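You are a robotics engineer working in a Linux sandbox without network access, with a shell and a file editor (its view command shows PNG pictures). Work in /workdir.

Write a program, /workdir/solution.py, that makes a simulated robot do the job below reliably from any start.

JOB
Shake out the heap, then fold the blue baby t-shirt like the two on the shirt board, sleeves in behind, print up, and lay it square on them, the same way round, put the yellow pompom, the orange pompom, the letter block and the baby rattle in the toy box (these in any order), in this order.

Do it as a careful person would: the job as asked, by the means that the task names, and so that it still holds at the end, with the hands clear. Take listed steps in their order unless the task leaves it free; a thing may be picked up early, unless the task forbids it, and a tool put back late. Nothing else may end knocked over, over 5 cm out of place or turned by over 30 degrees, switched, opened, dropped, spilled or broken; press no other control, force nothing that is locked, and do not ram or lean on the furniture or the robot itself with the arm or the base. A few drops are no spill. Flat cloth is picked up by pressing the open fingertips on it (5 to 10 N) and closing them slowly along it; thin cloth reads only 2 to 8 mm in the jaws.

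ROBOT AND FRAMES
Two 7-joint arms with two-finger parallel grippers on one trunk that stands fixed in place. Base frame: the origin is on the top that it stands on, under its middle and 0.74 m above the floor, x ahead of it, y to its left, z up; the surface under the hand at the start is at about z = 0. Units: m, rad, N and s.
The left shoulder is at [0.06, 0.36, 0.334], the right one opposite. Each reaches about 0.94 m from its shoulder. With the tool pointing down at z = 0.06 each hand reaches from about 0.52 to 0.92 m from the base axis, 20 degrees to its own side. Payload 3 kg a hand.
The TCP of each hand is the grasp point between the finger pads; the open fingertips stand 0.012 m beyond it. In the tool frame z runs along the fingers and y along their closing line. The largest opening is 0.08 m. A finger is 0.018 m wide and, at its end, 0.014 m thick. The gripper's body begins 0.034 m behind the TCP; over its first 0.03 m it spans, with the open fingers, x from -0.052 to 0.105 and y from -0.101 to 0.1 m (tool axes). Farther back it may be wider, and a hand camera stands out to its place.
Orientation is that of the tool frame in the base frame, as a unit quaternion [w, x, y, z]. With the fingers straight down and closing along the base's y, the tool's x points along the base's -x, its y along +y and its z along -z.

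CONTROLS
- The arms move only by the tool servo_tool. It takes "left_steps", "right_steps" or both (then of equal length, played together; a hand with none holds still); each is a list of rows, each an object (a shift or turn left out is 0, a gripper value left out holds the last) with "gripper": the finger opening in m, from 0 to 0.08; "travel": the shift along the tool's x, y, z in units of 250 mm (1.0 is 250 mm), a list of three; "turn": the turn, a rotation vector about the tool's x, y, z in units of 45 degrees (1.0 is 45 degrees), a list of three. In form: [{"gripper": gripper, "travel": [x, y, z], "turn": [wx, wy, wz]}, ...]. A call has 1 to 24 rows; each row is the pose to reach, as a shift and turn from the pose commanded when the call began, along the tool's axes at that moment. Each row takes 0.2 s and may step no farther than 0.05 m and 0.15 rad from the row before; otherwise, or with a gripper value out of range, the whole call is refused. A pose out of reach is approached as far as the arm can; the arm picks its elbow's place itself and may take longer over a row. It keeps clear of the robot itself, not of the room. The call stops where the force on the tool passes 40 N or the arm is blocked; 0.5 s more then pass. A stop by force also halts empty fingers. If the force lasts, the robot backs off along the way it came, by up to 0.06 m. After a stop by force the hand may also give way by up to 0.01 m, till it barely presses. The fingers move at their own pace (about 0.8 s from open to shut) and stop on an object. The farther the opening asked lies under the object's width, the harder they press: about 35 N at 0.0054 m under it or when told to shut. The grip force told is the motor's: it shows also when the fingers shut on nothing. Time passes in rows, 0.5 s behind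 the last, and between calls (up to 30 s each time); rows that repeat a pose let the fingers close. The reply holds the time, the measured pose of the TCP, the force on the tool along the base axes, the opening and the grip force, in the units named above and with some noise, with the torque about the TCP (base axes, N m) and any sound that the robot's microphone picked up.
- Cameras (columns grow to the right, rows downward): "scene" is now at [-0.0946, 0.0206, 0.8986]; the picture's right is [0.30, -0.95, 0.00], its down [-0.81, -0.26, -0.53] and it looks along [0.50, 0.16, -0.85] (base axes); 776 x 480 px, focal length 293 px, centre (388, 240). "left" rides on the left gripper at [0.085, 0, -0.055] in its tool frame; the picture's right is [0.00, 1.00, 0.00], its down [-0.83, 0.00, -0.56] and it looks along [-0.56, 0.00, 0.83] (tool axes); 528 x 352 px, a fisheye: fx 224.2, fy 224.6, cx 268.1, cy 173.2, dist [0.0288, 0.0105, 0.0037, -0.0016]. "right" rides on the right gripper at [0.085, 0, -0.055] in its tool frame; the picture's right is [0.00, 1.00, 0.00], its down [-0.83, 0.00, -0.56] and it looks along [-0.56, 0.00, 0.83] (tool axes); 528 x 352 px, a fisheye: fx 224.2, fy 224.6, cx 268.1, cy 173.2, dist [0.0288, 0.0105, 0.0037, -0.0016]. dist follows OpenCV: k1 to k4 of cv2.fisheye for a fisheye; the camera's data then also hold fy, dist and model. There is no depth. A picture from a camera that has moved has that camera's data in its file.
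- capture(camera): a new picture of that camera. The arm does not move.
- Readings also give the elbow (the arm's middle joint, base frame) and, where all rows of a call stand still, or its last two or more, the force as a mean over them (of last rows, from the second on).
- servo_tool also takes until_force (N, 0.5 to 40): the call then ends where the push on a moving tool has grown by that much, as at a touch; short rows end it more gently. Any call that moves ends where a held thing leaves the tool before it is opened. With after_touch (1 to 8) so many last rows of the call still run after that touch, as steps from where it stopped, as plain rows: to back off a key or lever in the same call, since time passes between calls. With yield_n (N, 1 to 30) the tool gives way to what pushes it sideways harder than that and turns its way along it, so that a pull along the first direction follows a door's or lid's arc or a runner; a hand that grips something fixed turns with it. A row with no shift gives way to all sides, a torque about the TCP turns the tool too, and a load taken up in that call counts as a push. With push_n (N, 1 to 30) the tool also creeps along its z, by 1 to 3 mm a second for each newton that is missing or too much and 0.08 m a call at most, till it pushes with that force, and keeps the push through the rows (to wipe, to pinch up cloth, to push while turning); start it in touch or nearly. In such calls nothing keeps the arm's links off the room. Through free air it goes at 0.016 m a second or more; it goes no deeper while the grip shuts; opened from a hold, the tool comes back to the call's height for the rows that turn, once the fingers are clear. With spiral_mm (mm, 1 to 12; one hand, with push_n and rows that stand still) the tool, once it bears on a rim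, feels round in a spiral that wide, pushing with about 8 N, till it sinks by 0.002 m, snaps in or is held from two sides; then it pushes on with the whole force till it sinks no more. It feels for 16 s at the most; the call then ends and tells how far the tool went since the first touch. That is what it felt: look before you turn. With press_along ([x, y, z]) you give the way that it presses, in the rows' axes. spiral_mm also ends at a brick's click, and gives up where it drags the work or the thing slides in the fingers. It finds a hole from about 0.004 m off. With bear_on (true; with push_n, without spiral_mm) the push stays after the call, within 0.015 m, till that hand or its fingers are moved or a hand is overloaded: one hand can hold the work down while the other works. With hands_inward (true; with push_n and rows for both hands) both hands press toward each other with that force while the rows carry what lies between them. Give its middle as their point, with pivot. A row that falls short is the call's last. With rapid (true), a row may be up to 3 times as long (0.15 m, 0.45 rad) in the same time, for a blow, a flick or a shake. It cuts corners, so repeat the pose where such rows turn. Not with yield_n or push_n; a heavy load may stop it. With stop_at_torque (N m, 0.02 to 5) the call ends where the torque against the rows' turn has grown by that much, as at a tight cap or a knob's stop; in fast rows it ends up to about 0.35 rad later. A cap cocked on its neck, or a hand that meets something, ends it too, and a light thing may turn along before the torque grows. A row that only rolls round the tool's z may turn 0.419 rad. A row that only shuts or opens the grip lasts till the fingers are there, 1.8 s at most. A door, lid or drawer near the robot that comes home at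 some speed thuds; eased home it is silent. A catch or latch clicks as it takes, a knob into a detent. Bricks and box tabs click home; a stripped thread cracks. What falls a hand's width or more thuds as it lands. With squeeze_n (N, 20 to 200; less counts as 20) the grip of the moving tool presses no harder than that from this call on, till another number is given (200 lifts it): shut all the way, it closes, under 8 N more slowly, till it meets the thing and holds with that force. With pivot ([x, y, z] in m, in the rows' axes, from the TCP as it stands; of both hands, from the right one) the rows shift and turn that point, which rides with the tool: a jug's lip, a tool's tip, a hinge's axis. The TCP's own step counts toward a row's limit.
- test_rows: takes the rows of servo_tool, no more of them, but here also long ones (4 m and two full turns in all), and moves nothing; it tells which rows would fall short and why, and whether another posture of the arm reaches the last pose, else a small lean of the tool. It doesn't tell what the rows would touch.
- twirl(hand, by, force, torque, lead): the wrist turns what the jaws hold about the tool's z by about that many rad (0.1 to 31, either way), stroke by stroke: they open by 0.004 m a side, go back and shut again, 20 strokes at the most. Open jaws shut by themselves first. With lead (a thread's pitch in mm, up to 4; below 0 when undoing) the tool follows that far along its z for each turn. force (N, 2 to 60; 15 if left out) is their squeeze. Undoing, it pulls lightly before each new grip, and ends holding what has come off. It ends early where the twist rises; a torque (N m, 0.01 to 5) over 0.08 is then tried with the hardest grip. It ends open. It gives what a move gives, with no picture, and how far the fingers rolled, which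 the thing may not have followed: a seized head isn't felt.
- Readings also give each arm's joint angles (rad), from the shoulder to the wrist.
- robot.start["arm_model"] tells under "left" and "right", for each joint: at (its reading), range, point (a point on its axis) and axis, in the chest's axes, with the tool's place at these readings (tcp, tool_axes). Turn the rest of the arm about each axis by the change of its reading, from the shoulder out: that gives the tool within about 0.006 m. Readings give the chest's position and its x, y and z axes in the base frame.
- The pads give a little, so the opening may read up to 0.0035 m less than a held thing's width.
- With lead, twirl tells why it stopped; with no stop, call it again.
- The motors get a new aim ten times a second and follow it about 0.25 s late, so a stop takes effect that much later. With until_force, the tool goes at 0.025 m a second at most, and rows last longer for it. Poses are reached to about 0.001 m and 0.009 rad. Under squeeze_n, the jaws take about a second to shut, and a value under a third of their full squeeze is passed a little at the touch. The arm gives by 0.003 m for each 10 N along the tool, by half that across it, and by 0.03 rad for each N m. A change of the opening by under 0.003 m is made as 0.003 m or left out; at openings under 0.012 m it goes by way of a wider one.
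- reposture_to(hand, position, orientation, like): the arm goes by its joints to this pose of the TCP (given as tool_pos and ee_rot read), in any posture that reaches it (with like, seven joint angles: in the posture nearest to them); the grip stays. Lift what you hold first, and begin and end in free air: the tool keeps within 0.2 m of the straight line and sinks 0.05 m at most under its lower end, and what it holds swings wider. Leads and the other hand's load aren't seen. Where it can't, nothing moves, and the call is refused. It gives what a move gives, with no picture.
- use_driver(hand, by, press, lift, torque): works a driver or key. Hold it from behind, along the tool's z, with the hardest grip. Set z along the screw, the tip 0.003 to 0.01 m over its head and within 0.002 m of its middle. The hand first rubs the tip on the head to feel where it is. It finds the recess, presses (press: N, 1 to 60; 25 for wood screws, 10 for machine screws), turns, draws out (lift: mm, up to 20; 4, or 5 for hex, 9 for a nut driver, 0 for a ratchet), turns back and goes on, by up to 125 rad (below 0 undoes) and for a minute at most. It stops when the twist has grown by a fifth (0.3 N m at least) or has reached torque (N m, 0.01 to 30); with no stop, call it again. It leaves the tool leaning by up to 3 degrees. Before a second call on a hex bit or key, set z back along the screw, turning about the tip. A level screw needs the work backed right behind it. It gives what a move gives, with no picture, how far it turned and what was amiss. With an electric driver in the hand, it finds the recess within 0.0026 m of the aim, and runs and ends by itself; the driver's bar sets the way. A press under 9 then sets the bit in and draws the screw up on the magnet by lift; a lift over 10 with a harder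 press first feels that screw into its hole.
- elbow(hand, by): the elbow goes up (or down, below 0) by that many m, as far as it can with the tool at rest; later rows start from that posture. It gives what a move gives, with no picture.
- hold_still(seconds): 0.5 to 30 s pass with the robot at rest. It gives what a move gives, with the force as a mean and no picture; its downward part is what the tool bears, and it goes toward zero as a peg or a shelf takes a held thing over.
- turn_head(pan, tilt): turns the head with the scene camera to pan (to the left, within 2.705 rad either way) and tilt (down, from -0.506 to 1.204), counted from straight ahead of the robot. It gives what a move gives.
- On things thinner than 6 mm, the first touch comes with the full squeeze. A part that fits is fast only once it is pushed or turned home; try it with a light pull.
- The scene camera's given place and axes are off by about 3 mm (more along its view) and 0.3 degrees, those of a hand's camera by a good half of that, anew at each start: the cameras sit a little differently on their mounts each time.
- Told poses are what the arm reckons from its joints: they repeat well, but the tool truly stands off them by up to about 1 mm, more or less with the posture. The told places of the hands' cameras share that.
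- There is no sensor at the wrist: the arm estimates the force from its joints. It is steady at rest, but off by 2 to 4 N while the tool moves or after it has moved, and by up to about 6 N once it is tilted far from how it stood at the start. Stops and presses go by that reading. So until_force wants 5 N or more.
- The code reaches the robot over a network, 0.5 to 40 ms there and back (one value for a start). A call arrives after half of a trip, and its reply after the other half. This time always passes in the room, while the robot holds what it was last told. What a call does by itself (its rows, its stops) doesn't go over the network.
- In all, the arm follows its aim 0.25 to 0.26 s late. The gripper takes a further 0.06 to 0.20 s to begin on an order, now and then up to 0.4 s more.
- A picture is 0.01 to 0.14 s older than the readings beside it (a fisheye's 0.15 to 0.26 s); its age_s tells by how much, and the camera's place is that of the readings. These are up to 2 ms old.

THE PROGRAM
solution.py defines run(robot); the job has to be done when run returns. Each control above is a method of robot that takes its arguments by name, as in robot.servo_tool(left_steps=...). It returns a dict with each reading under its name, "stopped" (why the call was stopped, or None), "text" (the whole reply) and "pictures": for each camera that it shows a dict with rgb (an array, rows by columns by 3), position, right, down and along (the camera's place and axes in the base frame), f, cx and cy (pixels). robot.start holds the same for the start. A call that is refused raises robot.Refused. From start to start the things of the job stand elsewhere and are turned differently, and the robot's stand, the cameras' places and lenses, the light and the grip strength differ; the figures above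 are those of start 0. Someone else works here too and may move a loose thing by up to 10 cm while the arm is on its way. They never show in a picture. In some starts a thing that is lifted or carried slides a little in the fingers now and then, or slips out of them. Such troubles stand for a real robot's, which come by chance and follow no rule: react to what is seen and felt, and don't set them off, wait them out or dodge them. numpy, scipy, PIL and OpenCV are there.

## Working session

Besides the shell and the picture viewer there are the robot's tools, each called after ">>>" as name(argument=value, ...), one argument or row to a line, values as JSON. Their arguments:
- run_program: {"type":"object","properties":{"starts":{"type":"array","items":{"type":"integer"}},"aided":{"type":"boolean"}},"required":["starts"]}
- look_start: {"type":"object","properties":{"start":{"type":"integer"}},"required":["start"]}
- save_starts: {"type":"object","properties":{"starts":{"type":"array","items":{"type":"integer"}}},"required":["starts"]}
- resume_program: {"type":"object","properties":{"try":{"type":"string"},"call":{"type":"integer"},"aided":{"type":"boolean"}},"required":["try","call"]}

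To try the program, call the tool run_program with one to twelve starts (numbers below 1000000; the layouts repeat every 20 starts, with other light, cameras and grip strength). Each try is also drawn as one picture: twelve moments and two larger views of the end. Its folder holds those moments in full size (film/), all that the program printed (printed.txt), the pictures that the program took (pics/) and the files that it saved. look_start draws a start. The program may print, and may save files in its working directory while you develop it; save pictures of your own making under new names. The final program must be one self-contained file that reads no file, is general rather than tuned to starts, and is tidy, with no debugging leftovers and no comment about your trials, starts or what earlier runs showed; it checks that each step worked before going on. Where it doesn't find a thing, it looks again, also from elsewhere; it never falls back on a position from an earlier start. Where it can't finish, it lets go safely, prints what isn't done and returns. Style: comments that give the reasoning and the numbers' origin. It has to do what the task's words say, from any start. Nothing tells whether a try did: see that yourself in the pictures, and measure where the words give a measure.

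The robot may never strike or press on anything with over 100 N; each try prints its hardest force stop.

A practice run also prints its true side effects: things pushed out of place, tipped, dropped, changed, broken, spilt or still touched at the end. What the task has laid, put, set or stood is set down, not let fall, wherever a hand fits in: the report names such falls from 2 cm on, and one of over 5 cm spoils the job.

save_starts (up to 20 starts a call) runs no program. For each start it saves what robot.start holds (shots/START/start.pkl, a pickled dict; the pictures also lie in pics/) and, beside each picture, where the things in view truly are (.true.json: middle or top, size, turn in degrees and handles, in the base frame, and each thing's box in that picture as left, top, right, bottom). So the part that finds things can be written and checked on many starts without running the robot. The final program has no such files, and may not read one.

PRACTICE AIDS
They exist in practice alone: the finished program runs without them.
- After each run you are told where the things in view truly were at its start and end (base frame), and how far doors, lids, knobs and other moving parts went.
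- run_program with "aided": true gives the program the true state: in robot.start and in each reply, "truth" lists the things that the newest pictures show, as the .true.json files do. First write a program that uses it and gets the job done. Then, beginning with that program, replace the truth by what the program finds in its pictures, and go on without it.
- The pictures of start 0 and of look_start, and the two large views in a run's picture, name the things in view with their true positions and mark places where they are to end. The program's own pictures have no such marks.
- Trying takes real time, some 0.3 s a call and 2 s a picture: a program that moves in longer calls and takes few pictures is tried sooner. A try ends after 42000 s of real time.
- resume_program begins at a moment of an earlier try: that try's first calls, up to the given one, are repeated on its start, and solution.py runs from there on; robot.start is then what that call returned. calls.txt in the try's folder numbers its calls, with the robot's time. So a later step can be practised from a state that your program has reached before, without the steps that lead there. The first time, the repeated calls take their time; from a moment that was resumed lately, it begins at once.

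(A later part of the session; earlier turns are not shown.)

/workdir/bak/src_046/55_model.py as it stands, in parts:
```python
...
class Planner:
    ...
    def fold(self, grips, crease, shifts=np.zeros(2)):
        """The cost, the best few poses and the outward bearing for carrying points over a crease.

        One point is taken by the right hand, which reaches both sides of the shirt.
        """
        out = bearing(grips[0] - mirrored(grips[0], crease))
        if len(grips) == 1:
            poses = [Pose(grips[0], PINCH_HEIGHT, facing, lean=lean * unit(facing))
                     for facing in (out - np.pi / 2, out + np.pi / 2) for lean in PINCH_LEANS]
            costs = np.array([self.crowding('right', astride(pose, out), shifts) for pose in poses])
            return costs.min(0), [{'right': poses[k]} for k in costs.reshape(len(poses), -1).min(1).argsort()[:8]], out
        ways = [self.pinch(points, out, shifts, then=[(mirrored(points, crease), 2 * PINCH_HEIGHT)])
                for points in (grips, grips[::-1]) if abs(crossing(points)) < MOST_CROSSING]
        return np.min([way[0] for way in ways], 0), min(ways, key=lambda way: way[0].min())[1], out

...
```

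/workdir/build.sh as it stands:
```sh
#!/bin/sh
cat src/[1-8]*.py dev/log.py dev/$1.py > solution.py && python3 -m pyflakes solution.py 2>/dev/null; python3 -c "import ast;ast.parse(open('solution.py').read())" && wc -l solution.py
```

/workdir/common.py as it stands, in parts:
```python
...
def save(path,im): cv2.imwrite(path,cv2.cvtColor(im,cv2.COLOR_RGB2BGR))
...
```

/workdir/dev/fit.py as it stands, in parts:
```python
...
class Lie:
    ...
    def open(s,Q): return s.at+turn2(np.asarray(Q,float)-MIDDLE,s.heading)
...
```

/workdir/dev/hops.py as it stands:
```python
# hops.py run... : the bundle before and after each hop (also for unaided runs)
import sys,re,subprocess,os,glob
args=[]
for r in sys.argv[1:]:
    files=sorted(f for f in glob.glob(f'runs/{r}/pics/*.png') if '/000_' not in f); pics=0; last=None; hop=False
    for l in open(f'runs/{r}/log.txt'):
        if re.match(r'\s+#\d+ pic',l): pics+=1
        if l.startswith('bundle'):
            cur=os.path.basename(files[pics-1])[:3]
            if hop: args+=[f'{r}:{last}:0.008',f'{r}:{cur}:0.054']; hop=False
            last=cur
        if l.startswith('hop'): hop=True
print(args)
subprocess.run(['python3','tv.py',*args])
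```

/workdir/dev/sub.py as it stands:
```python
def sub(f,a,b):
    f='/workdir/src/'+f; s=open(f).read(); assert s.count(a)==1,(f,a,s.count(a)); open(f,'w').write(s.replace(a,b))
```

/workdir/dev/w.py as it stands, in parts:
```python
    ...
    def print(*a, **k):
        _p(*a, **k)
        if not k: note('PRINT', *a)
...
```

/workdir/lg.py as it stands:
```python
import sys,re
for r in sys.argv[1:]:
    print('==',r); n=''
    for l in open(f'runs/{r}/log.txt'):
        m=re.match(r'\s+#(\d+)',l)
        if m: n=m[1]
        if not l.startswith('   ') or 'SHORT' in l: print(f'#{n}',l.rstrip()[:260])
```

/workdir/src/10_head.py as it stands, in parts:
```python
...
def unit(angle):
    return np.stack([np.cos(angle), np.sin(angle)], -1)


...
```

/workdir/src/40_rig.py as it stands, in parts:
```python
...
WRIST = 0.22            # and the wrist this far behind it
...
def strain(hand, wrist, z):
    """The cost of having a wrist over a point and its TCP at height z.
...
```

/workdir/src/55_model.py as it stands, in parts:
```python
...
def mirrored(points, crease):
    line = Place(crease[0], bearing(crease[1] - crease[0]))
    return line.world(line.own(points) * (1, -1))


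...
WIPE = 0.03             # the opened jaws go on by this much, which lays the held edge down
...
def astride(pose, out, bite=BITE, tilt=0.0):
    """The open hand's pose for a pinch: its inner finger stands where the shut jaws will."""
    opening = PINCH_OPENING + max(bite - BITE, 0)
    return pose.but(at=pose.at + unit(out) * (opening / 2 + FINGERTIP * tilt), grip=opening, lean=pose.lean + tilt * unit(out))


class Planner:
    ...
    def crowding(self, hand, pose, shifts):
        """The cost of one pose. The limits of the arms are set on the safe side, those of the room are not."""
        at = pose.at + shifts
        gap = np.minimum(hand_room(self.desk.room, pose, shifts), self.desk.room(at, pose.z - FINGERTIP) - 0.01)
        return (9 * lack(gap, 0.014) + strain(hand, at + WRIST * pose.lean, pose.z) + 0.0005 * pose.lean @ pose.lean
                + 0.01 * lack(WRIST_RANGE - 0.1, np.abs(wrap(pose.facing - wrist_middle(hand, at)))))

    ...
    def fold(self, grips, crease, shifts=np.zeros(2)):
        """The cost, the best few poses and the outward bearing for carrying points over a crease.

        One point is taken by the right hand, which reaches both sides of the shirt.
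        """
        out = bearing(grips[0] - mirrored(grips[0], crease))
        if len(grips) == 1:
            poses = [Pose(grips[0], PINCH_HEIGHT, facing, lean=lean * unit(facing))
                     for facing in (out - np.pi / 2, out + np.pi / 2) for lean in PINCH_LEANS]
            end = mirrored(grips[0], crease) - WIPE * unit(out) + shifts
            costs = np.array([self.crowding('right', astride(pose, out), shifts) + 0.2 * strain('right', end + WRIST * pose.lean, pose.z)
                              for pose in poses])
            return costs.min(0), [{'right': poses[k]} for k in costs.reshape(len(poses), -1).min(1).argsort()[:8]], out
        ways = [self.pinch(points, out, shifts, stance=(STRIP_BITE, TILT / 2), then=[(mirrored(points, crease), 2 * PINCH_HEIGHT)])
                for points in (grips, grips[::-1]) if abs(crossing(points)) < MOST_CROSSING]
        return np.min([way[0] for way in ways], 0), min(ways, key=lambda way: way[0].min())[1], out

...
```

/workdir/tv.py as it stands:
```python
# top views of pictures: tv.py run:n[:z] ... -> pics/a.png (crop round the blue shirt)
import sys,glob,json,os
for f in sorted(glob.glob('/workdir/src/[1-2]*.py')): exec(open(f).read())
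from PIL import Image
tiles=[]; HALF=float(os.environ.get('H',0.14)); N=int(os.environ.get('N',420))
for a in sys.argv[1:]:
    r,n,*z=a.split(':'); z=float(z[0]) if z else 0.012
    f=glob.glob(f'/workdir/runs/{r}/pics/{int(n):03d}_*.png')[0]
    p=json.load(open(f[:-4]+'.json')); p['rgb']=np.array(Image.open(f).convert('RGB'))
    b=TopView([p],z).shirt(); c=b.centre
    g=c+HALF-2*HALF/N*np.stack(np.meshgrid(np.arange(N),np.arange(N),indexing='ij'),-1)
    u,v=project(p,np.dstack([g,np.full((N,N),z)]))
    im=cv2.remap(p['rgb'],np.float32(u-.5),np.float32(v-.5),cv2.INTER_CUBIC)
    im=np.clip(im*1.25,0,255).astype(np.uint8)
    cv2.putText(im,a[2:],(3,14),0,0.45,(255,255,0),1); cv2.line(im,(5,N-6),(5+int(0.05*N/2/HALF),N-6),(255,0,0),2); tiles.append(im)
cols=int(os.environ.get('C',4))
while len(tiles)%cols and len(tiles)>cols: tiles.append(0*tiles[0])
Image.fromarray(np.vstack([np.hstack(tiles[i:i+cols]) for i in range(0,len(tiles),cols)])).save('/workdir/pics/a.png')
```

```bash
cd /workdir; cat > /tmp/ed.py <<'EOF'
import sys; sys.path.insert(0,'dev')
from sub import sub
sub('55_model.py','''            end = mirrored(grips[0], crease) - WIPE * unit(out) + shifts
            costs = np.array([self.crowding('right', astride(pose, out), shifts) + 0.2 * strain('right', end + WRIST * pose.lean, pose.z)
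                              for pose in poses])
''','''            costs = np.array([self.crowding('right', astride(pose, out), shifts) for pose in poses])
''')
EOF
python3 /tmp/ed.py; ls runs/046_start37; sed -n '20,26p' runs/046_start37/calls.txt | cut -c1-250; nproc; free -g | head -2
```

```text
calls.txt
film
film.png
log.txt
pics
printed.txt
solution.py
20 28.0 s test_rows
21 32.3 s servo_tool
22 33.6 s servo_tool
23 37.9 s servo_tool
24 43.2 s servo_tool
25 43.2 s capture
26 43.6 s test_rows
2
               total        used        free      shared  buff/cache   available
Mem:               3           0           3           0           0           3
```

```bash
cd /workdir; ./build.sh w && python3 dev/t_mock.py 0 2>&1 | grep -E "ERROR|Error|OK" | head; cp -r src bak/src_047
```

```text
2098 solution.py
OK bring 0.9 s
OK cross 15.0 s
OK bring 27.7 s
OK hop 27.1 s
```

>>> run_program(
  starts=[23,28,32,33,38,45],
)

```text
start 23: the program ran to its end; ended at 451 s after 297 calls; force stops 0; side effects: none; picture: runs/047_start23/film.png
truly, at the start (base frame, m): blue baby t-shirt middle [0.446, -0.086, 0.03], its own corners (two of the hem, then the upper outer ends) [[0.431, -0.057, 0.001], [0.494, -0.032, 0.002], [0.523, -0.051, 0.001], [0.384, -0.138, 0.002]], the middle of its top edge [0.482, -0.073, 0.034], 22% lying open; pompom middle [0.243, 0.236, 0.028], turned -91.0 degrees; toy box top [0.467, 0.184, 0.01], turned -91.0 degrees; pompom middle [0.242, 0.141, 0.028], turned -91.0 degrees; letter block middle [0.333, 0.247, 0.024], turned -83.0 degrees; baby rattle middle [0.332, 0.143, 0.021], turned -97.0 degrees; light switch rocker middle [0.786, 0.4, 0.453], turned to 7.0 degrees (shut -7.0, open 7.0); toy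 box middle [0.467, 0.184, 0.031], turned -91.0 degrees; toy board middle [0.377, 0.185, 0.003], turned -91.0 degrees; sewing tub middle [0.677, 0.201, 0.035], turned -90.0 degrees
truly, at the end (base frame, m): blue baby t-shirt middle [0.464, -0.516, 0.064], its own corners (two of the hem, then the upper outer ends) [[0.537, -0.496, 0.054], [0.446, -0.455, 0.036], [0.459, -0.563, 0.05], [0.468, -0.5, 0.064]], the middle of its top edge [0.552, -0.504, 0.048], 26% lying open; pompom middle [0.508, 0.209, 0.032], turned 177.0 degrees; toy box top [0.467, 0.185, 0.01], turned -90.0 degrees; pompom middle [0.418, 0.211, 0.032], turned 177.0 degrees; letter block middle [0.461, 0.241, 0.028], turned -92.0 degrees; baby rattle middle [0.468, 0.143, 0.025], turned 178.0 degrees; folded baby t-shirt middle [0.478, -0.532, 0.036], turned -79.0 degrees; folded baby t-shirt middle [0.484, -0.524, 0.016], turned -80.0 degrees; shirt board middle [0.481, -0.528, 0.003], turned -79.0 degrees; toy box middle [0.467, 0.185, 0.031], turned -90.0 degrees; toy board middle [0.377, 0.185, 0.003], turned -91.0 degrees; light switch rocker middle [0.786, 0.4, 0.453], turned to 7.0 degrees (shut -7.0, open 7.0); sewing tub middle [0.677, 0.201, 0.035], turned -90.0 degrees
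truly, parts that move: light switch rocker turns from -7 (shut) to 7 (open) degrees: 7 at the start, 7 to 7 on the way, 7 at the end

start 28: the program ran to its end; ended at 433 s after 289 calls; force stops 0; side effects: none; picture: runs/047_start28/film.png
truly, at the start (base frame, m): blue baby t-shirt middle [0.446, 0.014, 0.03], its own corners (two of the hem, then the upper outer ends) [[0.431, 0.043, 0.001], [0.494, 0.068, 0.002], [0.523, 0.049, 0.001], [0.384, -0.038, 0.001]], the middle of its top edge [0.482, 0.027, 0.034], 22% lying open; pompom middle [0.237, 0.313, 0.028], turned 110.0 degrees; toy box top [0.471, 0.235, 0.01], turned -93.0 degrees; pompom middle [0.244, 0.201, 0.028], turned -93.0 degrees; letter block middle [0.339, 0.303, 0.024], turned -85.0 degrees; baby rattle middle [0.334, 0.2, 0.021], turned -99.0 degrees; toy box middle [0.471, 0.235, 0.031], turned -93.0 degrees; sewing tub middle [0.68, 0.274, 0.035], turned -89.0 degrees; toy board middle [0.381, 0.239, 0.003], turned -93.0 degrees; light switch rocker middle [0.786, 0.5, 0.453], turned to 7.0 degrees (shut -7.0, open 7.0)
truly, at the end (base frame, m): blue baby t-shirt middle [0.448, -0.327, 0.06], its own corners (two of the hem, then the upper outer ends) [[0.485, -0.256, 0.057], [0.498, -0.312, 0.051], [0.465, -0.289, 0.051], [0.411, -0.345, 0.051]], the middle of its top edge [0.52, -0.263, 0.056], 29% lying open; pompom middle [0.511, 0.259, 0.032], turned -26.0 degrees; toy box top [0.472, 0.236, 0.01], turned -93.0 degrees; pompom middle [0.431, 0.265, 0.032], turned 172.0 degrees; letter block middle [0.47, 0.292, 0.028], turned -94.0 degrees; baby rattle middle [0.473, 0.194, 0.025], turned 176.0 degrees; toy box middle [0.472, 0.236, 0.031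], turned -93.0 degrees; toy board middle [0.381, 0.239, 0.003], turned -93.0 degrees; folded baby t-shirt middle [0.451, -0.324, 0.036], turned -58.0 degrees; folded baby t-shirt middle [0.454, -0.32, 0.016], turned -60.0 degrees; shirt board middle [0.453, -0.319, 0.003], turned -59.0 degrees; sewing tub middle [0.68, 0.274, 0.035], turned -89.0 degrees
truly, parts that move: light switch rocker turns from -7 (shut) to 7 (open) degrees: 7 at the start, 7 to 7 on the way, 7 at the end

start 32: the program ran to its end; ended at 481 s after 308 calls; force stops 0; side effects: none; picture: runs/047_start32/film.png
truly, at the start (base frame, m): blue baby t-shirt middle [0.442, 0.017, 0.034], its own corners (two of the hem, then the upper outer ends) [[0.403, 0.064, 0.002], [0.418, 0.035, 0.002], [0.391, -0.062, 0.006], [0.532, 0.055, 0.001]], the middle of its top edge [0.485, -0.063, 0.007], 23% lying open; pompom middle [0.252, 0.319, 0.028], turned -90.0 degrees; toy box top [0.478, 0.271, 0.01], turned -90.0 degrees; pompom middle [0.234, 0.244, 0.028], turned -90.0 degrees; letter block middle [0.342, 0.332, 0.024], turned -82.0 degrees; baby rattle middle [0.343, 0.228, 0.021], turned -96.0 degrees; toy board middle [0.388, 0.27, 0.003], turned -90.0 degrees; toy box middle [0.478, 0.271, 0.031], turned -90.0 degrees; sewing tub middle [0.679, 0.28, 0.035], turned -90.0 degrees
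truly, at the end (base frame, m): blue baby t-shirt middle [0.428, -0.448, 0.058], its own corners (two of the hem, then the upper outer ends) [[0.481, -0.399, 0.053], [0.497, -0.495, 0.057], [0.437, -0.418, 0.065], [0.437, -0.443, 0.051]], the middle of its top edge [0.518, -0.417, 0.047], 30% lying open; pompom middle [0.472, 0.273, 0.032], turned -107.0 degrees; toy box top [0.478, 0.272, 0.01], turned -89.0 degrees; pompom middle [0.526, 0.299, 0.032], turned 12.0 degrees; letter block middle [0.47, 0.328, 0.028], turned -88.0 degrees; baby rattle middle [0.482, 0.23, 0.025], turned -178.0 degrees; folded baby t-shirt middle [0.431, -0.453, 0.036], turned -78.0 degrees; folded baby t-shirt middle [0.437, -0.446, 0.016], turned -80.0 degrees; shirt board middle [0.434, -0.45, 0.003], turned -79.0 degrees; toy board middle [0.388, 0.27, 0.003], turned -90.0 degrees; toy box middle [0.478, 0.272, 0.031], turned -89.0 degrees; sewing tub middle [0.679, 0.28, 0.035], turned -90.0 degrees
truly, parts that move: light switch rocker turns from -7 (shut) to 7 (open) degrees: 7 at the start, 7 to 7 on the way, 7 at the end

start 33: the program ran to its end; ended at 499 s after 307 calls; force stops 0; side effects: none; picture: runs/047_start33/film.png
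truly, at the start (base frame, m): blue baby t-shirt middle [0.462, 0.026, 0.03], its own corners (two of the hem, then the upper outer ends) [[0.477, -0.003, 0.001], [0.414, -0.028, 0.002], [0.385, -0.009, 0.001], [0.524, 0.079, 0.001]], the middle of its top edge [0.426, 0.013, 0.034], 22% lying open; pompom middle [0.255, 0.307, 0.028], turned 132.0 degrees; toy box top [0.465, 0.247, 0.01], turned -92.0 degrees; pompom middle [0.238, 0.211, 0.028], turned -92.0 degrees; letter block middle [0.332, 0.314, 0.024], turned -84.0 degrees; baby rattle middle [0.329, 0.21, 0.021], turned -98.0 degrees; light switch rocker middle [0.785, 0.5, 0.453], turned to 7.0 degrees (shut -7.0, open 7.0); toy box middle [0.465, 0.247, 0.031], turned -92.0 degrees; sewing tub middle [0.674, 0.234, 0.035], turned -89.0 degrees; toy board middle [0.375, 0.251, 0.003], turned -92.0 degrees
truly, at the end (base frame, m): blue baby t-shirt middle [0.465, -0.395, 0.058], its own corners (two of the hem, then the upper outer ends) [[0.556, -0.365, 0.056], [0.498, -0.478, 0.053], [0.458, -0.403, 0.071], [0.469, -0.406, 0.051]], the middle of its top edge [0.546, -0.43, 0.047], 32% lying open; pompom middle [0.457, 0.253, 0.032], turned 105.0 degrees; toy box top [0.465, 0.248, 0.01], turned -92.0 degrees; pompom middle [0.504, 0.274, 0.032], turned 166.0 degrees; letter block middle [0.461, 0.305, 0.028], turned -4.0 degrees; baby rattle middle [0.463, 0.207, 0.025], turned 178.0 degrees; folded baby t-shirt middle [0.464, -0.397, 0.036], turned -113.0 degrees; folded baby t-shirt middle [0.469, -0.404, 0.016], turned -114.0 degrees; toy box middle [0.465, 0.248, 0.031], turned -92.0 degrees; toy board middle [0.375, 0.251, 0.003], turned -92.0 degrees; shirt board middle [0.469, -0.396,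 0.003], turned -113.0 degrees; sewing tub middle [0.674, 0.234, 0.035], turned -89.0 degrees
truly, parts that move: light switch rocker turns from -7 (shut) to 7 (open) degrees: 7 at the start, 7 to 7 on the way, 7 at the end

start 38: the program ran to its end; ended at 544 s after 335 calls; force stops 0; side effects: none; picture: runs/047_start38/film.png
truly, at the start (base frame, m): blue baby t-shirt middle [0.462, -0.074, 0.03], its own corners (two of the hem, then the upper outer ends) [[0.477, -0.103, 0.001], [0.414, -0.128, 0.002], [0.385, -0.109, 0.001], [0.524, -0.021, 0.001]], the middle of its top edge [0.426, -0.087, 0.034], 22% lying open; pompom middle [0.254, 0.205, 0.028], turned -90.0 degrees; toy box top [0.479, 0.155, 0.01], turned -90.0 degrees; pompom middle [0.254, 0.11, 0.028], turned -90.0 degrees; letter block middle [0.344, 0.217, 0.024], turned -82.0 degrees; baby rattle middle [0.328, 0.116, 0.021], turned -104.0 degrees; sewing tub middle [0.681, 0.163, 0.035], turned -91.0 degrees; light switch rocker middle [0.785, 0.4, 0.453], turned to 7.0 degrees (shut -7.0, open 7.0); toy box middle [0.479, 0.155, 0.031], turned -90.0 degrees
truly, at the end (base frame, m): blue baby t-shirt middle [0.362, -0.473, 0.055], its own corners (two of the hem, then the upper outer ends) [[0.461, -0.415, 0.022], [0.347, -0.575, 0.054], [0.385, -0.44, 0.055], [0.365, -0.5, 0.051]], the middle of its top edge [0.43, -0.526, 0.02], 34% lying open; pompom middle [0.515, 0.181, 0.032], turned 179.0 degrees; toy box top [0.476, 0.157, 0.01], turned -89.0 degrees; pompom middle [0.427, 0.179, 0.032], turned -179.0 degrees; letter block middle [0.468, 0.213, 0.028], turned -91.0 degrees; baby rattle middle [0.476, 0.116, 0.025], turned 178.0 degrees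; folded baby t-shirt middle [0.354, -0.471, 0.036], turned -125.0 degrees; folded baby t-shirt middle [0.358, -0.471, 0.016], turned -126.0 degrees; shirt board middle [0.359, -0.471, 0.003], turned -126.0 degrees; toy box middle [0.476, 0.157, 0.031], turned -89.0 degrees; toy board middle [0.389, 0.155, 0.003], turned -90.0 degrees; light switch rocker middle [0.785, 0.4, 0.453], turned to 7.0 degrees (shut -7.0, open 7.0)
truly, parts that move: light switch rocker turns from -7 (shut) to 7 (open) degrees: 7 at the start, 7 to 7 on the way, 7 at the end

start 45: the program ran to its end; ended at 460 s after 303 calls; force stops 0; side effects: none; picture: runs/047_start45/film.png
truly, at the start (base frame, m): blue baby t-shirt middle [0.416, -0.076, 0.034], its own corners (two of the hem, then the upper outer ends) [[0.455, -0.124, 0.002], [0.44, -0.095, 0.002], [0.467, 0.003, 0.006], [0.326, -0.114, 0.001]], the middle of its top edge [0.373, 0.003, 0.007], 23% lying open; pompom middle [0.197, 0.217, 0.028], turned -95.0 degrees; toy box top [0.416, 0.146, 0.01], turned -95.0 degrees; pompom middle [0.194, 0.131, 0.028], turned -85.0 degrees; letter block middle [0.288, 0.22, 0.024], turned -87.0 degrees; baby rattle middle [0.278, 0.117, 0.021], turned -101.0 degrees; sewing tub middle [0.629, 0.18, 0.035], turned -90.0 degrees; toy box middle [0.416, 0.146, 0.031], turned -95.0 degrees; light switch rocker middle [0.735, 0.4, 0.453], turned to 7.0 degrees (shut -7.0, open 7.0); toy board middle [0.327, 0.154, 0.003], turned -95.0 degrees; door lever middle [0.772, 0.762, 0.281], turned to -0.0 degrees (shut 0.0, open 40.0)
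truly, at the end (base frame, m): blue baby t-shirt middle [0.421, -0.52, 0.06], its own corners (two of the hem, then the upper outer ends) [[0.487, -0.484, 0.053], [0.478, -0.562, 0.055], [0.433, -0.522, 0.055], [0.403, -0.552, 0.051]], the middle of its top edge [0.511, -0.506, 0.048], 28% lying open; pompom middle [0.459, 0.168, 0.032], turned 165.0 degrees; toy box top [0.417, 0.146, 0.01], turned -95.0 degrees; pompom middle [0.373, 0.176, 0.032], turned -180.0 degrees; letter block middle [0.416, 0.205, 0.028], turned -96.0 degrees; baby rattle middle [0.416, 0.107, 0.025], turned 174.0 degrees; folded baby t-shirt middle [0.425, -0.526, 0.036], turned -93.0 degrees; folded baby t-shirt middle [0.43, -0.529, 0.016], turned -94.0 degrees; shirt board middle [0.429, -0.524, 0.003], turned -94.0 degrees; toy box middle [0.417, 0.146, 0.031], turned -95.0 degrees; toy board middle [0.327, 0.154, 0.003], turned -95.0 degrees; light switch rocker middle [0.735, 0.4, 0.453], turned to 7.0 degrees (shut -7.0, open 7.0); sewing tub middle [0.629, 0.18, 0.035], turned -90.0 degrees
truly, parts that move: light switch rocker turns from -7 (shut) to 7 (open) degrees: 7 at the start, 7 to 7 on the way, 7 at the end; door lever turns from 0 (shut) to 40 (open) degrees: -0 at the start, -0 to -0 on the way, -0 at the end
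```

```bash
cd /workdir; for s in 23 28 32 33 38 45; do python3 lg.py 047_start$s | grep -E "==|SETBACK|strip|bundle|again|over \[|PRINT|tilt|FAILED" | sed 's/grips.*//; s/  */ /g' | cut -c1-130; grep -o "\[[0-9]*s t" runs/047_start$s/log.txt | tail -1; done; H=0.16 N=260 C=6 python3 dev/hops.py 047_start23 047_start28 047_start32 047_start33 047_start38 047_start45
```

```text
== 047_start23
#33 tilt 0.0
#143 strip [ 0.471 -0.219] 207.8 sides [0.325 0.141] fill 0.92
#149 tilt 0.12
#161 bundle [ 0.559 -0.171] 23.4 sides [0.162 0.145] fill 0.96 duck [-0.04 0.007] 688 
#167 bundle [ 0.521 -0.117] 18.8 sides [0.162 0.146] fill 0.96 duck [-0.039 0.006] 690 
#183 bundle [ 0.521 -0.116] 18.1 sides [0.162 0.147] fill 0.96 duck [-0.039 0.006] 688 
#189 tilt 0.12
#201 bundle [ 0.427 -0.357] 358.1 sides [0.173 0.147] fill 0.96 duck [-0.032 0.006] 761 
#203 over [ 0.003 -0.015 -0.007 -0. ] turn -1.8
[4606s t
== 047_start28
#33 tilt 0.0
#145 strip [ 0.436 -0.168] 211.2 sides [0.329 0.155] fill 0.96
#151 tilt 0.12
#162 bundle [ 0.52 -0.113] 32.1 sides [0.16 0.165] fill 0.94 duck [-0.035 0.01 ] 683 
#178 bundle [ 0.521 -0.112] 32.6 sides [0.162 0.165] fill 0.94 duck [-0.035 0.01 ] 686 
#185 tilt 0.12
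#197 bundle [ 0.435 -0.382] 1.8 sides [0.177 0.164] fill 0.94 duck [-0.038 0.008] 718 
#199 over [-0.002 0.009 0.002 -0.006] turn 2.3
[4310s t
== 047_start32
#27 tilt 0.0
#149 strip [ 0.437 -0.114] 207.3 sides [0.333 0.148] fill 0.99
#155 tilt 0.12
#166 bundle [ 0.53 -0.073] 25.7 sides [0.169 0.161] fill 0.97 duck [-0.033 0.013] 713 
#176 bundle [ 0.531 -0.073] 25.6 sides [0.169 0.161] fill 0.97 duck [-0.033 0.013] 708 
#182 tilt 0.12
#194 bundle [ 0.435 -0.356] 359.5 sides [0.171 0.163] fill 0.97 duck [-0.026 0.013] 697 
#196 over [-0.005 0. -0.002 0. ] turn -0.1
#282 SETBACK the orange pompom did not get down into the box
[4548s t
== 047_start33
#33 tilt 0.0
#148 strip [ 0.424 -0.15 ] 220.7 sides [0.328 0.171] fill 0.97
#154 tilt 0.12
#158 again left
#160 tilt 0.2
#171 bundle [ 0.504 -0.082] 44.4 sides [0.164 0.177] fill 0.96 duck [-0.036 -0.005] 520 
#177 bundle [ 0.5 -0.085] 30.9 sides [0.165 0.177] fill 0.96 duck [-0.034 -0.007] 541 
#193 bundle [ 0.501 -0.085] 30.6 sides [0.165 0.177] fill 0.96 duck [-0.034 -0.007] 546 
#200 tilt 0.12
#212 bundle [ 0.437 -0.354] 2.2 sides [0.17 0.174] fill 0.96 duck [-0.031 -0.003] 636 
#214 over [-0.008 0.004 0.002 0.007] turn 1.9
[5033s t
== 047_start38
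#39 tilt 0.0
#132 strip [ 0.447 -0.228] 29.8 sides [0.331 0.162] fill 0.95
#138 tilt 0.12
#154 bundle [ 0.355 -0.284] 210.3 sides [0.169 0.184] fill 0.93 duck [-0.034 -0.005] 647 
#160 bundle [ 0.413 -0.219] 288.6 sides [0.169 0.187] fill 0.92 duck [-0.033 -0.007] 641 
#166 bundle [ 0.45 -0.167] 349.8 sides [0.17 0.187] fill 0.92 duck [-0.033 -0.007] 636 
#187 bundle [ 0.451 -0.166] 349.7 sides [0.171 0.187] fill 0.92 duck [-0.034 -0.007] 645 
#193 tilt 0.12
#205 bundle [ 0.398 -0.459] 362.2 sides [0.175 0.181] fill 0.92 duck [-0.022 -0.005] 678 
#207 over [-0.003 0.015 0.001 0.006] turn 2.2
#223 bundle [ 0.441 -0.362] 1.2 sides [0.175 0.182] fill 0.92 duck [-0.022 -0.005] 680 
#229 tilt 0.12
#240 bundle [ 0.443 -0.358] -0.8 sides [0.167 0.188] fill 0.89 duck [-0.008 -0.002] 678 
#242 over [-0.012 0.013 0.002 0.012] turn 1.0
[5399s t
== 047_start45
#27 tilt 0.0
#150 strip [ 0.396 -0.26 ] 213.4 sides [0.33 0.148] fill 0.99
#156 strip [ 0.447 -0.225] 210.7 sides [0.328 0.15 ] fill 0.99
#163 tilt 0.12
#175 bundle [ 0.536 -0.171] 30.8 sides [0.171 0.155] fill 0.97 duck [-0.034 0.021] 764 
#181 bundle [ 0.451 -0.163] 30.1 sides [0.172 0.157] fill 0.96 duck [-0.033 0.02 ] 749 
#191 bundle [ 0.45 -0.164] 29.9 sides [0.171 0.157] fill 0.96 duck [-0.033 0.02 ] 745 
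#198 tilt 0.12
#210 bundle [ 0.432 -0.425] 358.8 sides [0.183 0.154] fill 0.92 duck [-0.031 0.02 ] 738 
#212 over [-0.001 -0.006 0.007 -0.003] turn -1.2
[4710s t
['047_start23:215:0.008', '047_start23:234:0.054', '047_start28:209:0.008', '047_start28:230:0.054', '047_start32:206:0.008', '047_start32:226:0.054', '047_start33:226:0.008', '047_start33:247:0.054', '047_start38:221:0.008', '047_start38:241:0.054', '047_start38:261:0.008', '047_start38:279:0.054', '047_start45:224:0.008', '047_start45:245:0.054']
```

View /workdir/pics/a.png

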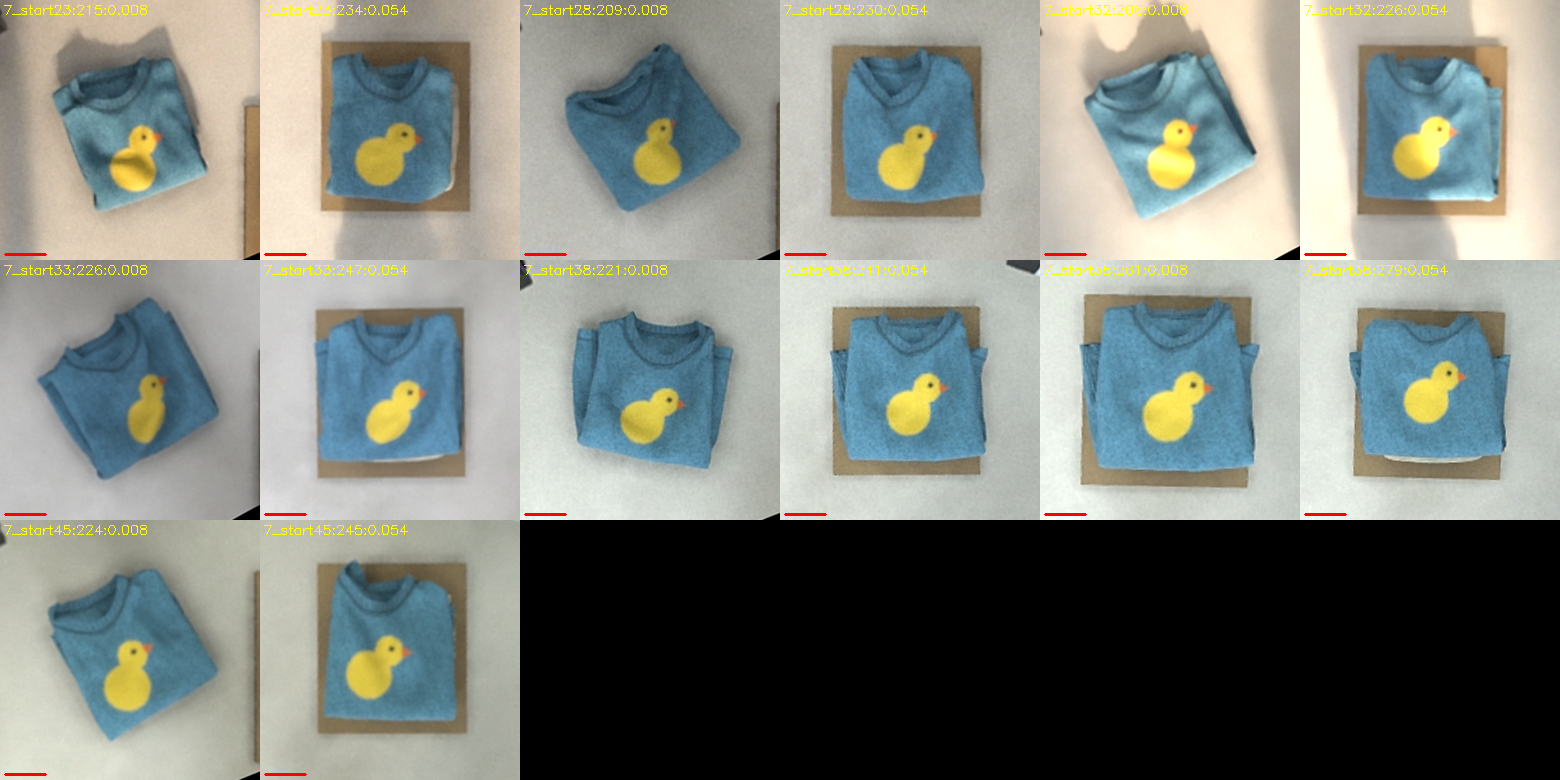

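```bash
cd /workdir; for s in 23 28 32 33 38 45; do python3 lg.py 047_start$s | grep -E "==|side .* edges" | sed 's/  */ /g; s/0\.0*//g' | cut -c1-130; done; H=0.19 N=260 C=6 python3 dev/stages.py strip 047_start23 047_start28 047_start32 047_start33 047_start38 047_start45/0 046_start35 046_start25/0,5 046_start37/1; cat dev/stages.py | head -20
```

```text
== 047_start23
#103 side 1 edges [127 128 129 13 137 149 154 145]
#119 side 1 edges [113 118 105 82 63 49 62 7 ]
#131 side 1 edges [66 68 7 69 63 51 62 7 ]
#131 side -1 edges [124 127 128 13 144 157 161 15 ]
#143 side -1 edges [59 63 67 68 71 73 77 82]
== 047_start28
#105 side 1 edges [129 128 126 123 161 184 191 15 ]
#121 side 1 edges [121 12 92 84 76 77 78 76]
#133 side 1 edges [65 7 72 76 77 78 78 76]
#133 side -1 edges [121 123 127 129 174 173 166 153]
#145 side -1 edges [8 78 77 77 77 78 81 8 ]
== 047_start32
#121 side 1 edges [126 126 128 128 164 193 197 159]
#137 side 1 edges [74 74 74 73 74 77 8 81]
#137 side -1 edges [128 128 126 126 156 171 157 128]
#149 side -1 edges [77 77 76 75 74 73 74 73]
== 047_start33
#120 side 1 edges [124 124 126 128 161 16 15 138]
#136 side 1 edges [89 89 87 84 82 83 85 85]
#136 side -1 edges [128 128 127 125 165 19 195 145]
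#148 side -1 edges [88 85 84 82 78 79 82 78]
== 047_start38
#104 side 1 edges [125 126 127 127 164 188 194 135]
#120 side 1 edges [84 82 79 77 76 72 71 69]
#120 side -1 edges [126 126 127 127 17 19 196 15 ]
#132 side -1 edges [84 83 81 8 78 78 8 8 ]
== 047_start45
#98 side 1 edges [13 129 124 123 165 169 159 142]
#114 side 1 edges [96 93 88 84 8 76 93 93]
#126 side 1 edges [84 85 85 84 81 77 93 93]
#138 side 1 edges [86 88 88 87 85 82 75 7 ]
#138 side -1 edges [121 123 125 127 179 202 207 169]
#150 side -1 edges [61 6 6 59 58 58 58 57]
# stages.py pattern run... : top views of the last picture before each matching note (K=indices to keep)
import sys,re,subprocess,os,glob
args=[]
for r in sys.argv[2:]:
    r,*keep=r.split('/'); own=[]
    files=sorted(f for f in glob.glob(f'runs/{r}/pics/*.png') if '/000_' not in f); pics=0; last=None; z=0.008
    for l in open(f'runs/{r}/log.txt'):
        if re.match(r'\s+#\d+ pic',l): pics+=1
        m=re.search(r'"centre":\[[^,]*,[^,]*,([^\]]*)',l)
        if m: z=0.054 if float(m[1])>0.045 else 0.008
        if re.match(sys.argv[1],l) and last!=pics: own.append(f'{r}:{os.path.basename(files[pics-1])[:3]}:{z}'); last=pics
    args+=[own[int(k)] for k in keep[0].split(',')] if keep else own
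subprocess.run(['python3','tv.py',*args])
```

View /workdir/pics/a.png

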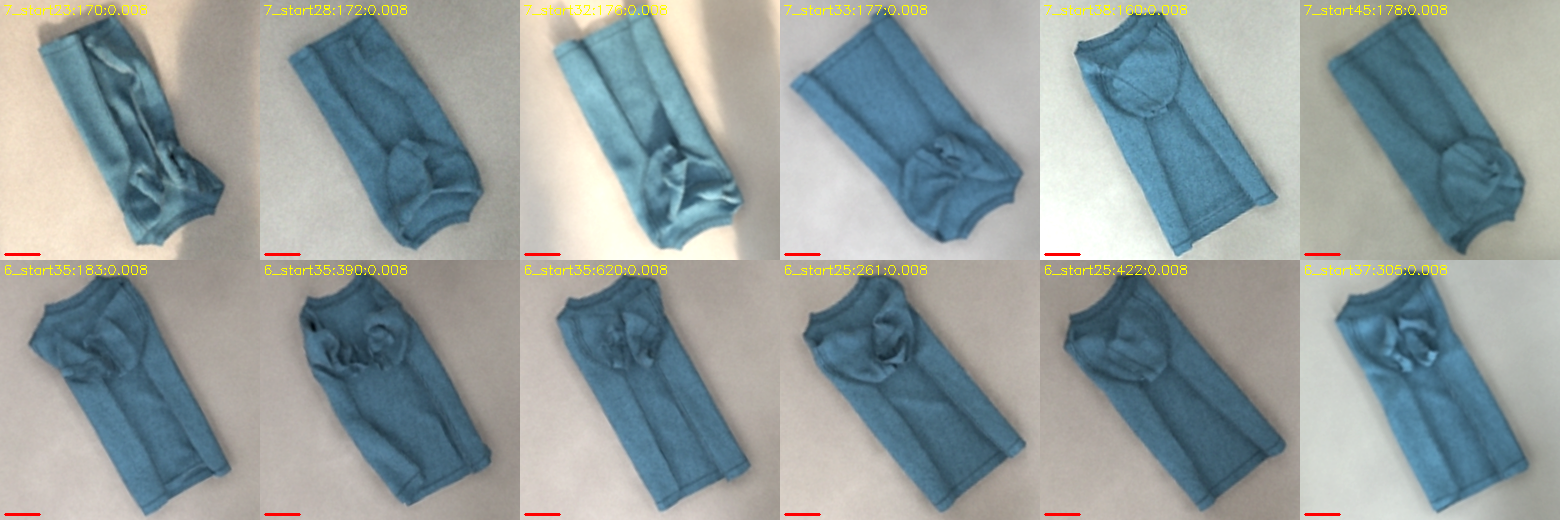

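```bash
cd /workdir; ls runs/047_start23/film; python3 - <<'EOF'
from PIL import Image
import glob
ims=[]
for s in (23,28,32,33,38,45):
    im=Image.open(f'runs/047_start{s}/film.png').convert('RGB'); print(im.size)
    W,H=im.size; ims.append(im.crop((0,int(H*0.55),W,H)))
w,h=ims[0].size; S=Image.new('RGB',(w*2,h*3))
for i,im in enumerate(ims): S.paste(im,((i%2)*w,(i//2)*h))
S.thumbnail((1800,1400)); S.save('pics/a.png')
EOF
sed -n '/#268 /,/#300 /p' runs/047_start32/log.txt | grep -v "test:" | sed 's/stopped in row.*/STOP/; s/ e0\.[0-9]*//g; s/\[[0-9]*s t=[0-9.]*\]//' | cut -c1-120
```

```text
00_0s.png
01_13s.png
02_49s.png
03_69s.png
04_89s.png
05_134s.png
06_161s.png
07_221s.png
08_274s.png
09_328s.png
10_425s.png
11_451s.png
(1280, 1000)
(1280, 1000)
(1280, 1000)
(1280, 1000)
(1280, 1000)
(1280, 1000)
   #268 pic right
   #269 pic left
   #271  8 r:[0.232,0.229,0.14] Fz1 w65.5  
   #272 pic right
   #273  2 r:[0.235,0.241,0.075] Fz2 w65.5  
   #274  5 until_force r:[0.235,0.246,0.029] Fz1 w65.5  
   #275  1 r:[0.235,0.246,0.029] Fz1 w22.6  
   #276  2 r:[0.234,0.236,0.104] Fz0 w21.8  
   #278  13 r:[0.42,0.3,0.107] Fz1 w21.8  
   #279 pic left
   #280  8 until_force r:[0.425,0.3,0.071] Fz1 w21.8 STOP
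   #281  14 r:[0.234,0.236,0.106] Fz0 w21.8  
   #282  9 until_force r:[0.235,0.247,0.028] Fz0 w21.8 STOP
SETBACK the orange pompom did not get down into the box
   #283  1 r:[0.234,0.247,0.028] Fz0 w64.8  
   #284  3 r:[0.234,0.23,0.139] Fz1 w64.8  
   #286  24 l:[0.38,0.361,0.3] Fz-2 w40.0 r:[0.418,-0.519,0.304] Fz0 w39.6  
   #287  16 l:[0.449,0.599,0.4] Fz-2 w40.0 r:[0.449,0.069,0.338] Fz1 w39.6  
   #288 pic right
   #289 pic left
   #290 pic scene
   #291 pic left
   #293  10 r:[0.233,0.245,0.141] Fz1 w64.8  
   #294 pic right
   #295  2 r:[0.235,0.245,0.076] Fz2 w64.8  
   #296  5 until_force r:[0.235,0.244,0.028] Fz1 w64.8  
   #297  1 r:[0.235,0.244,0.028] Fz1 w22.9  
   #298  2 r:[0.234,0.245,0.105] Fz1 w21.8  
   #300  13 r:[0.498,0.301,0.105] Fz2 w21.8  
```

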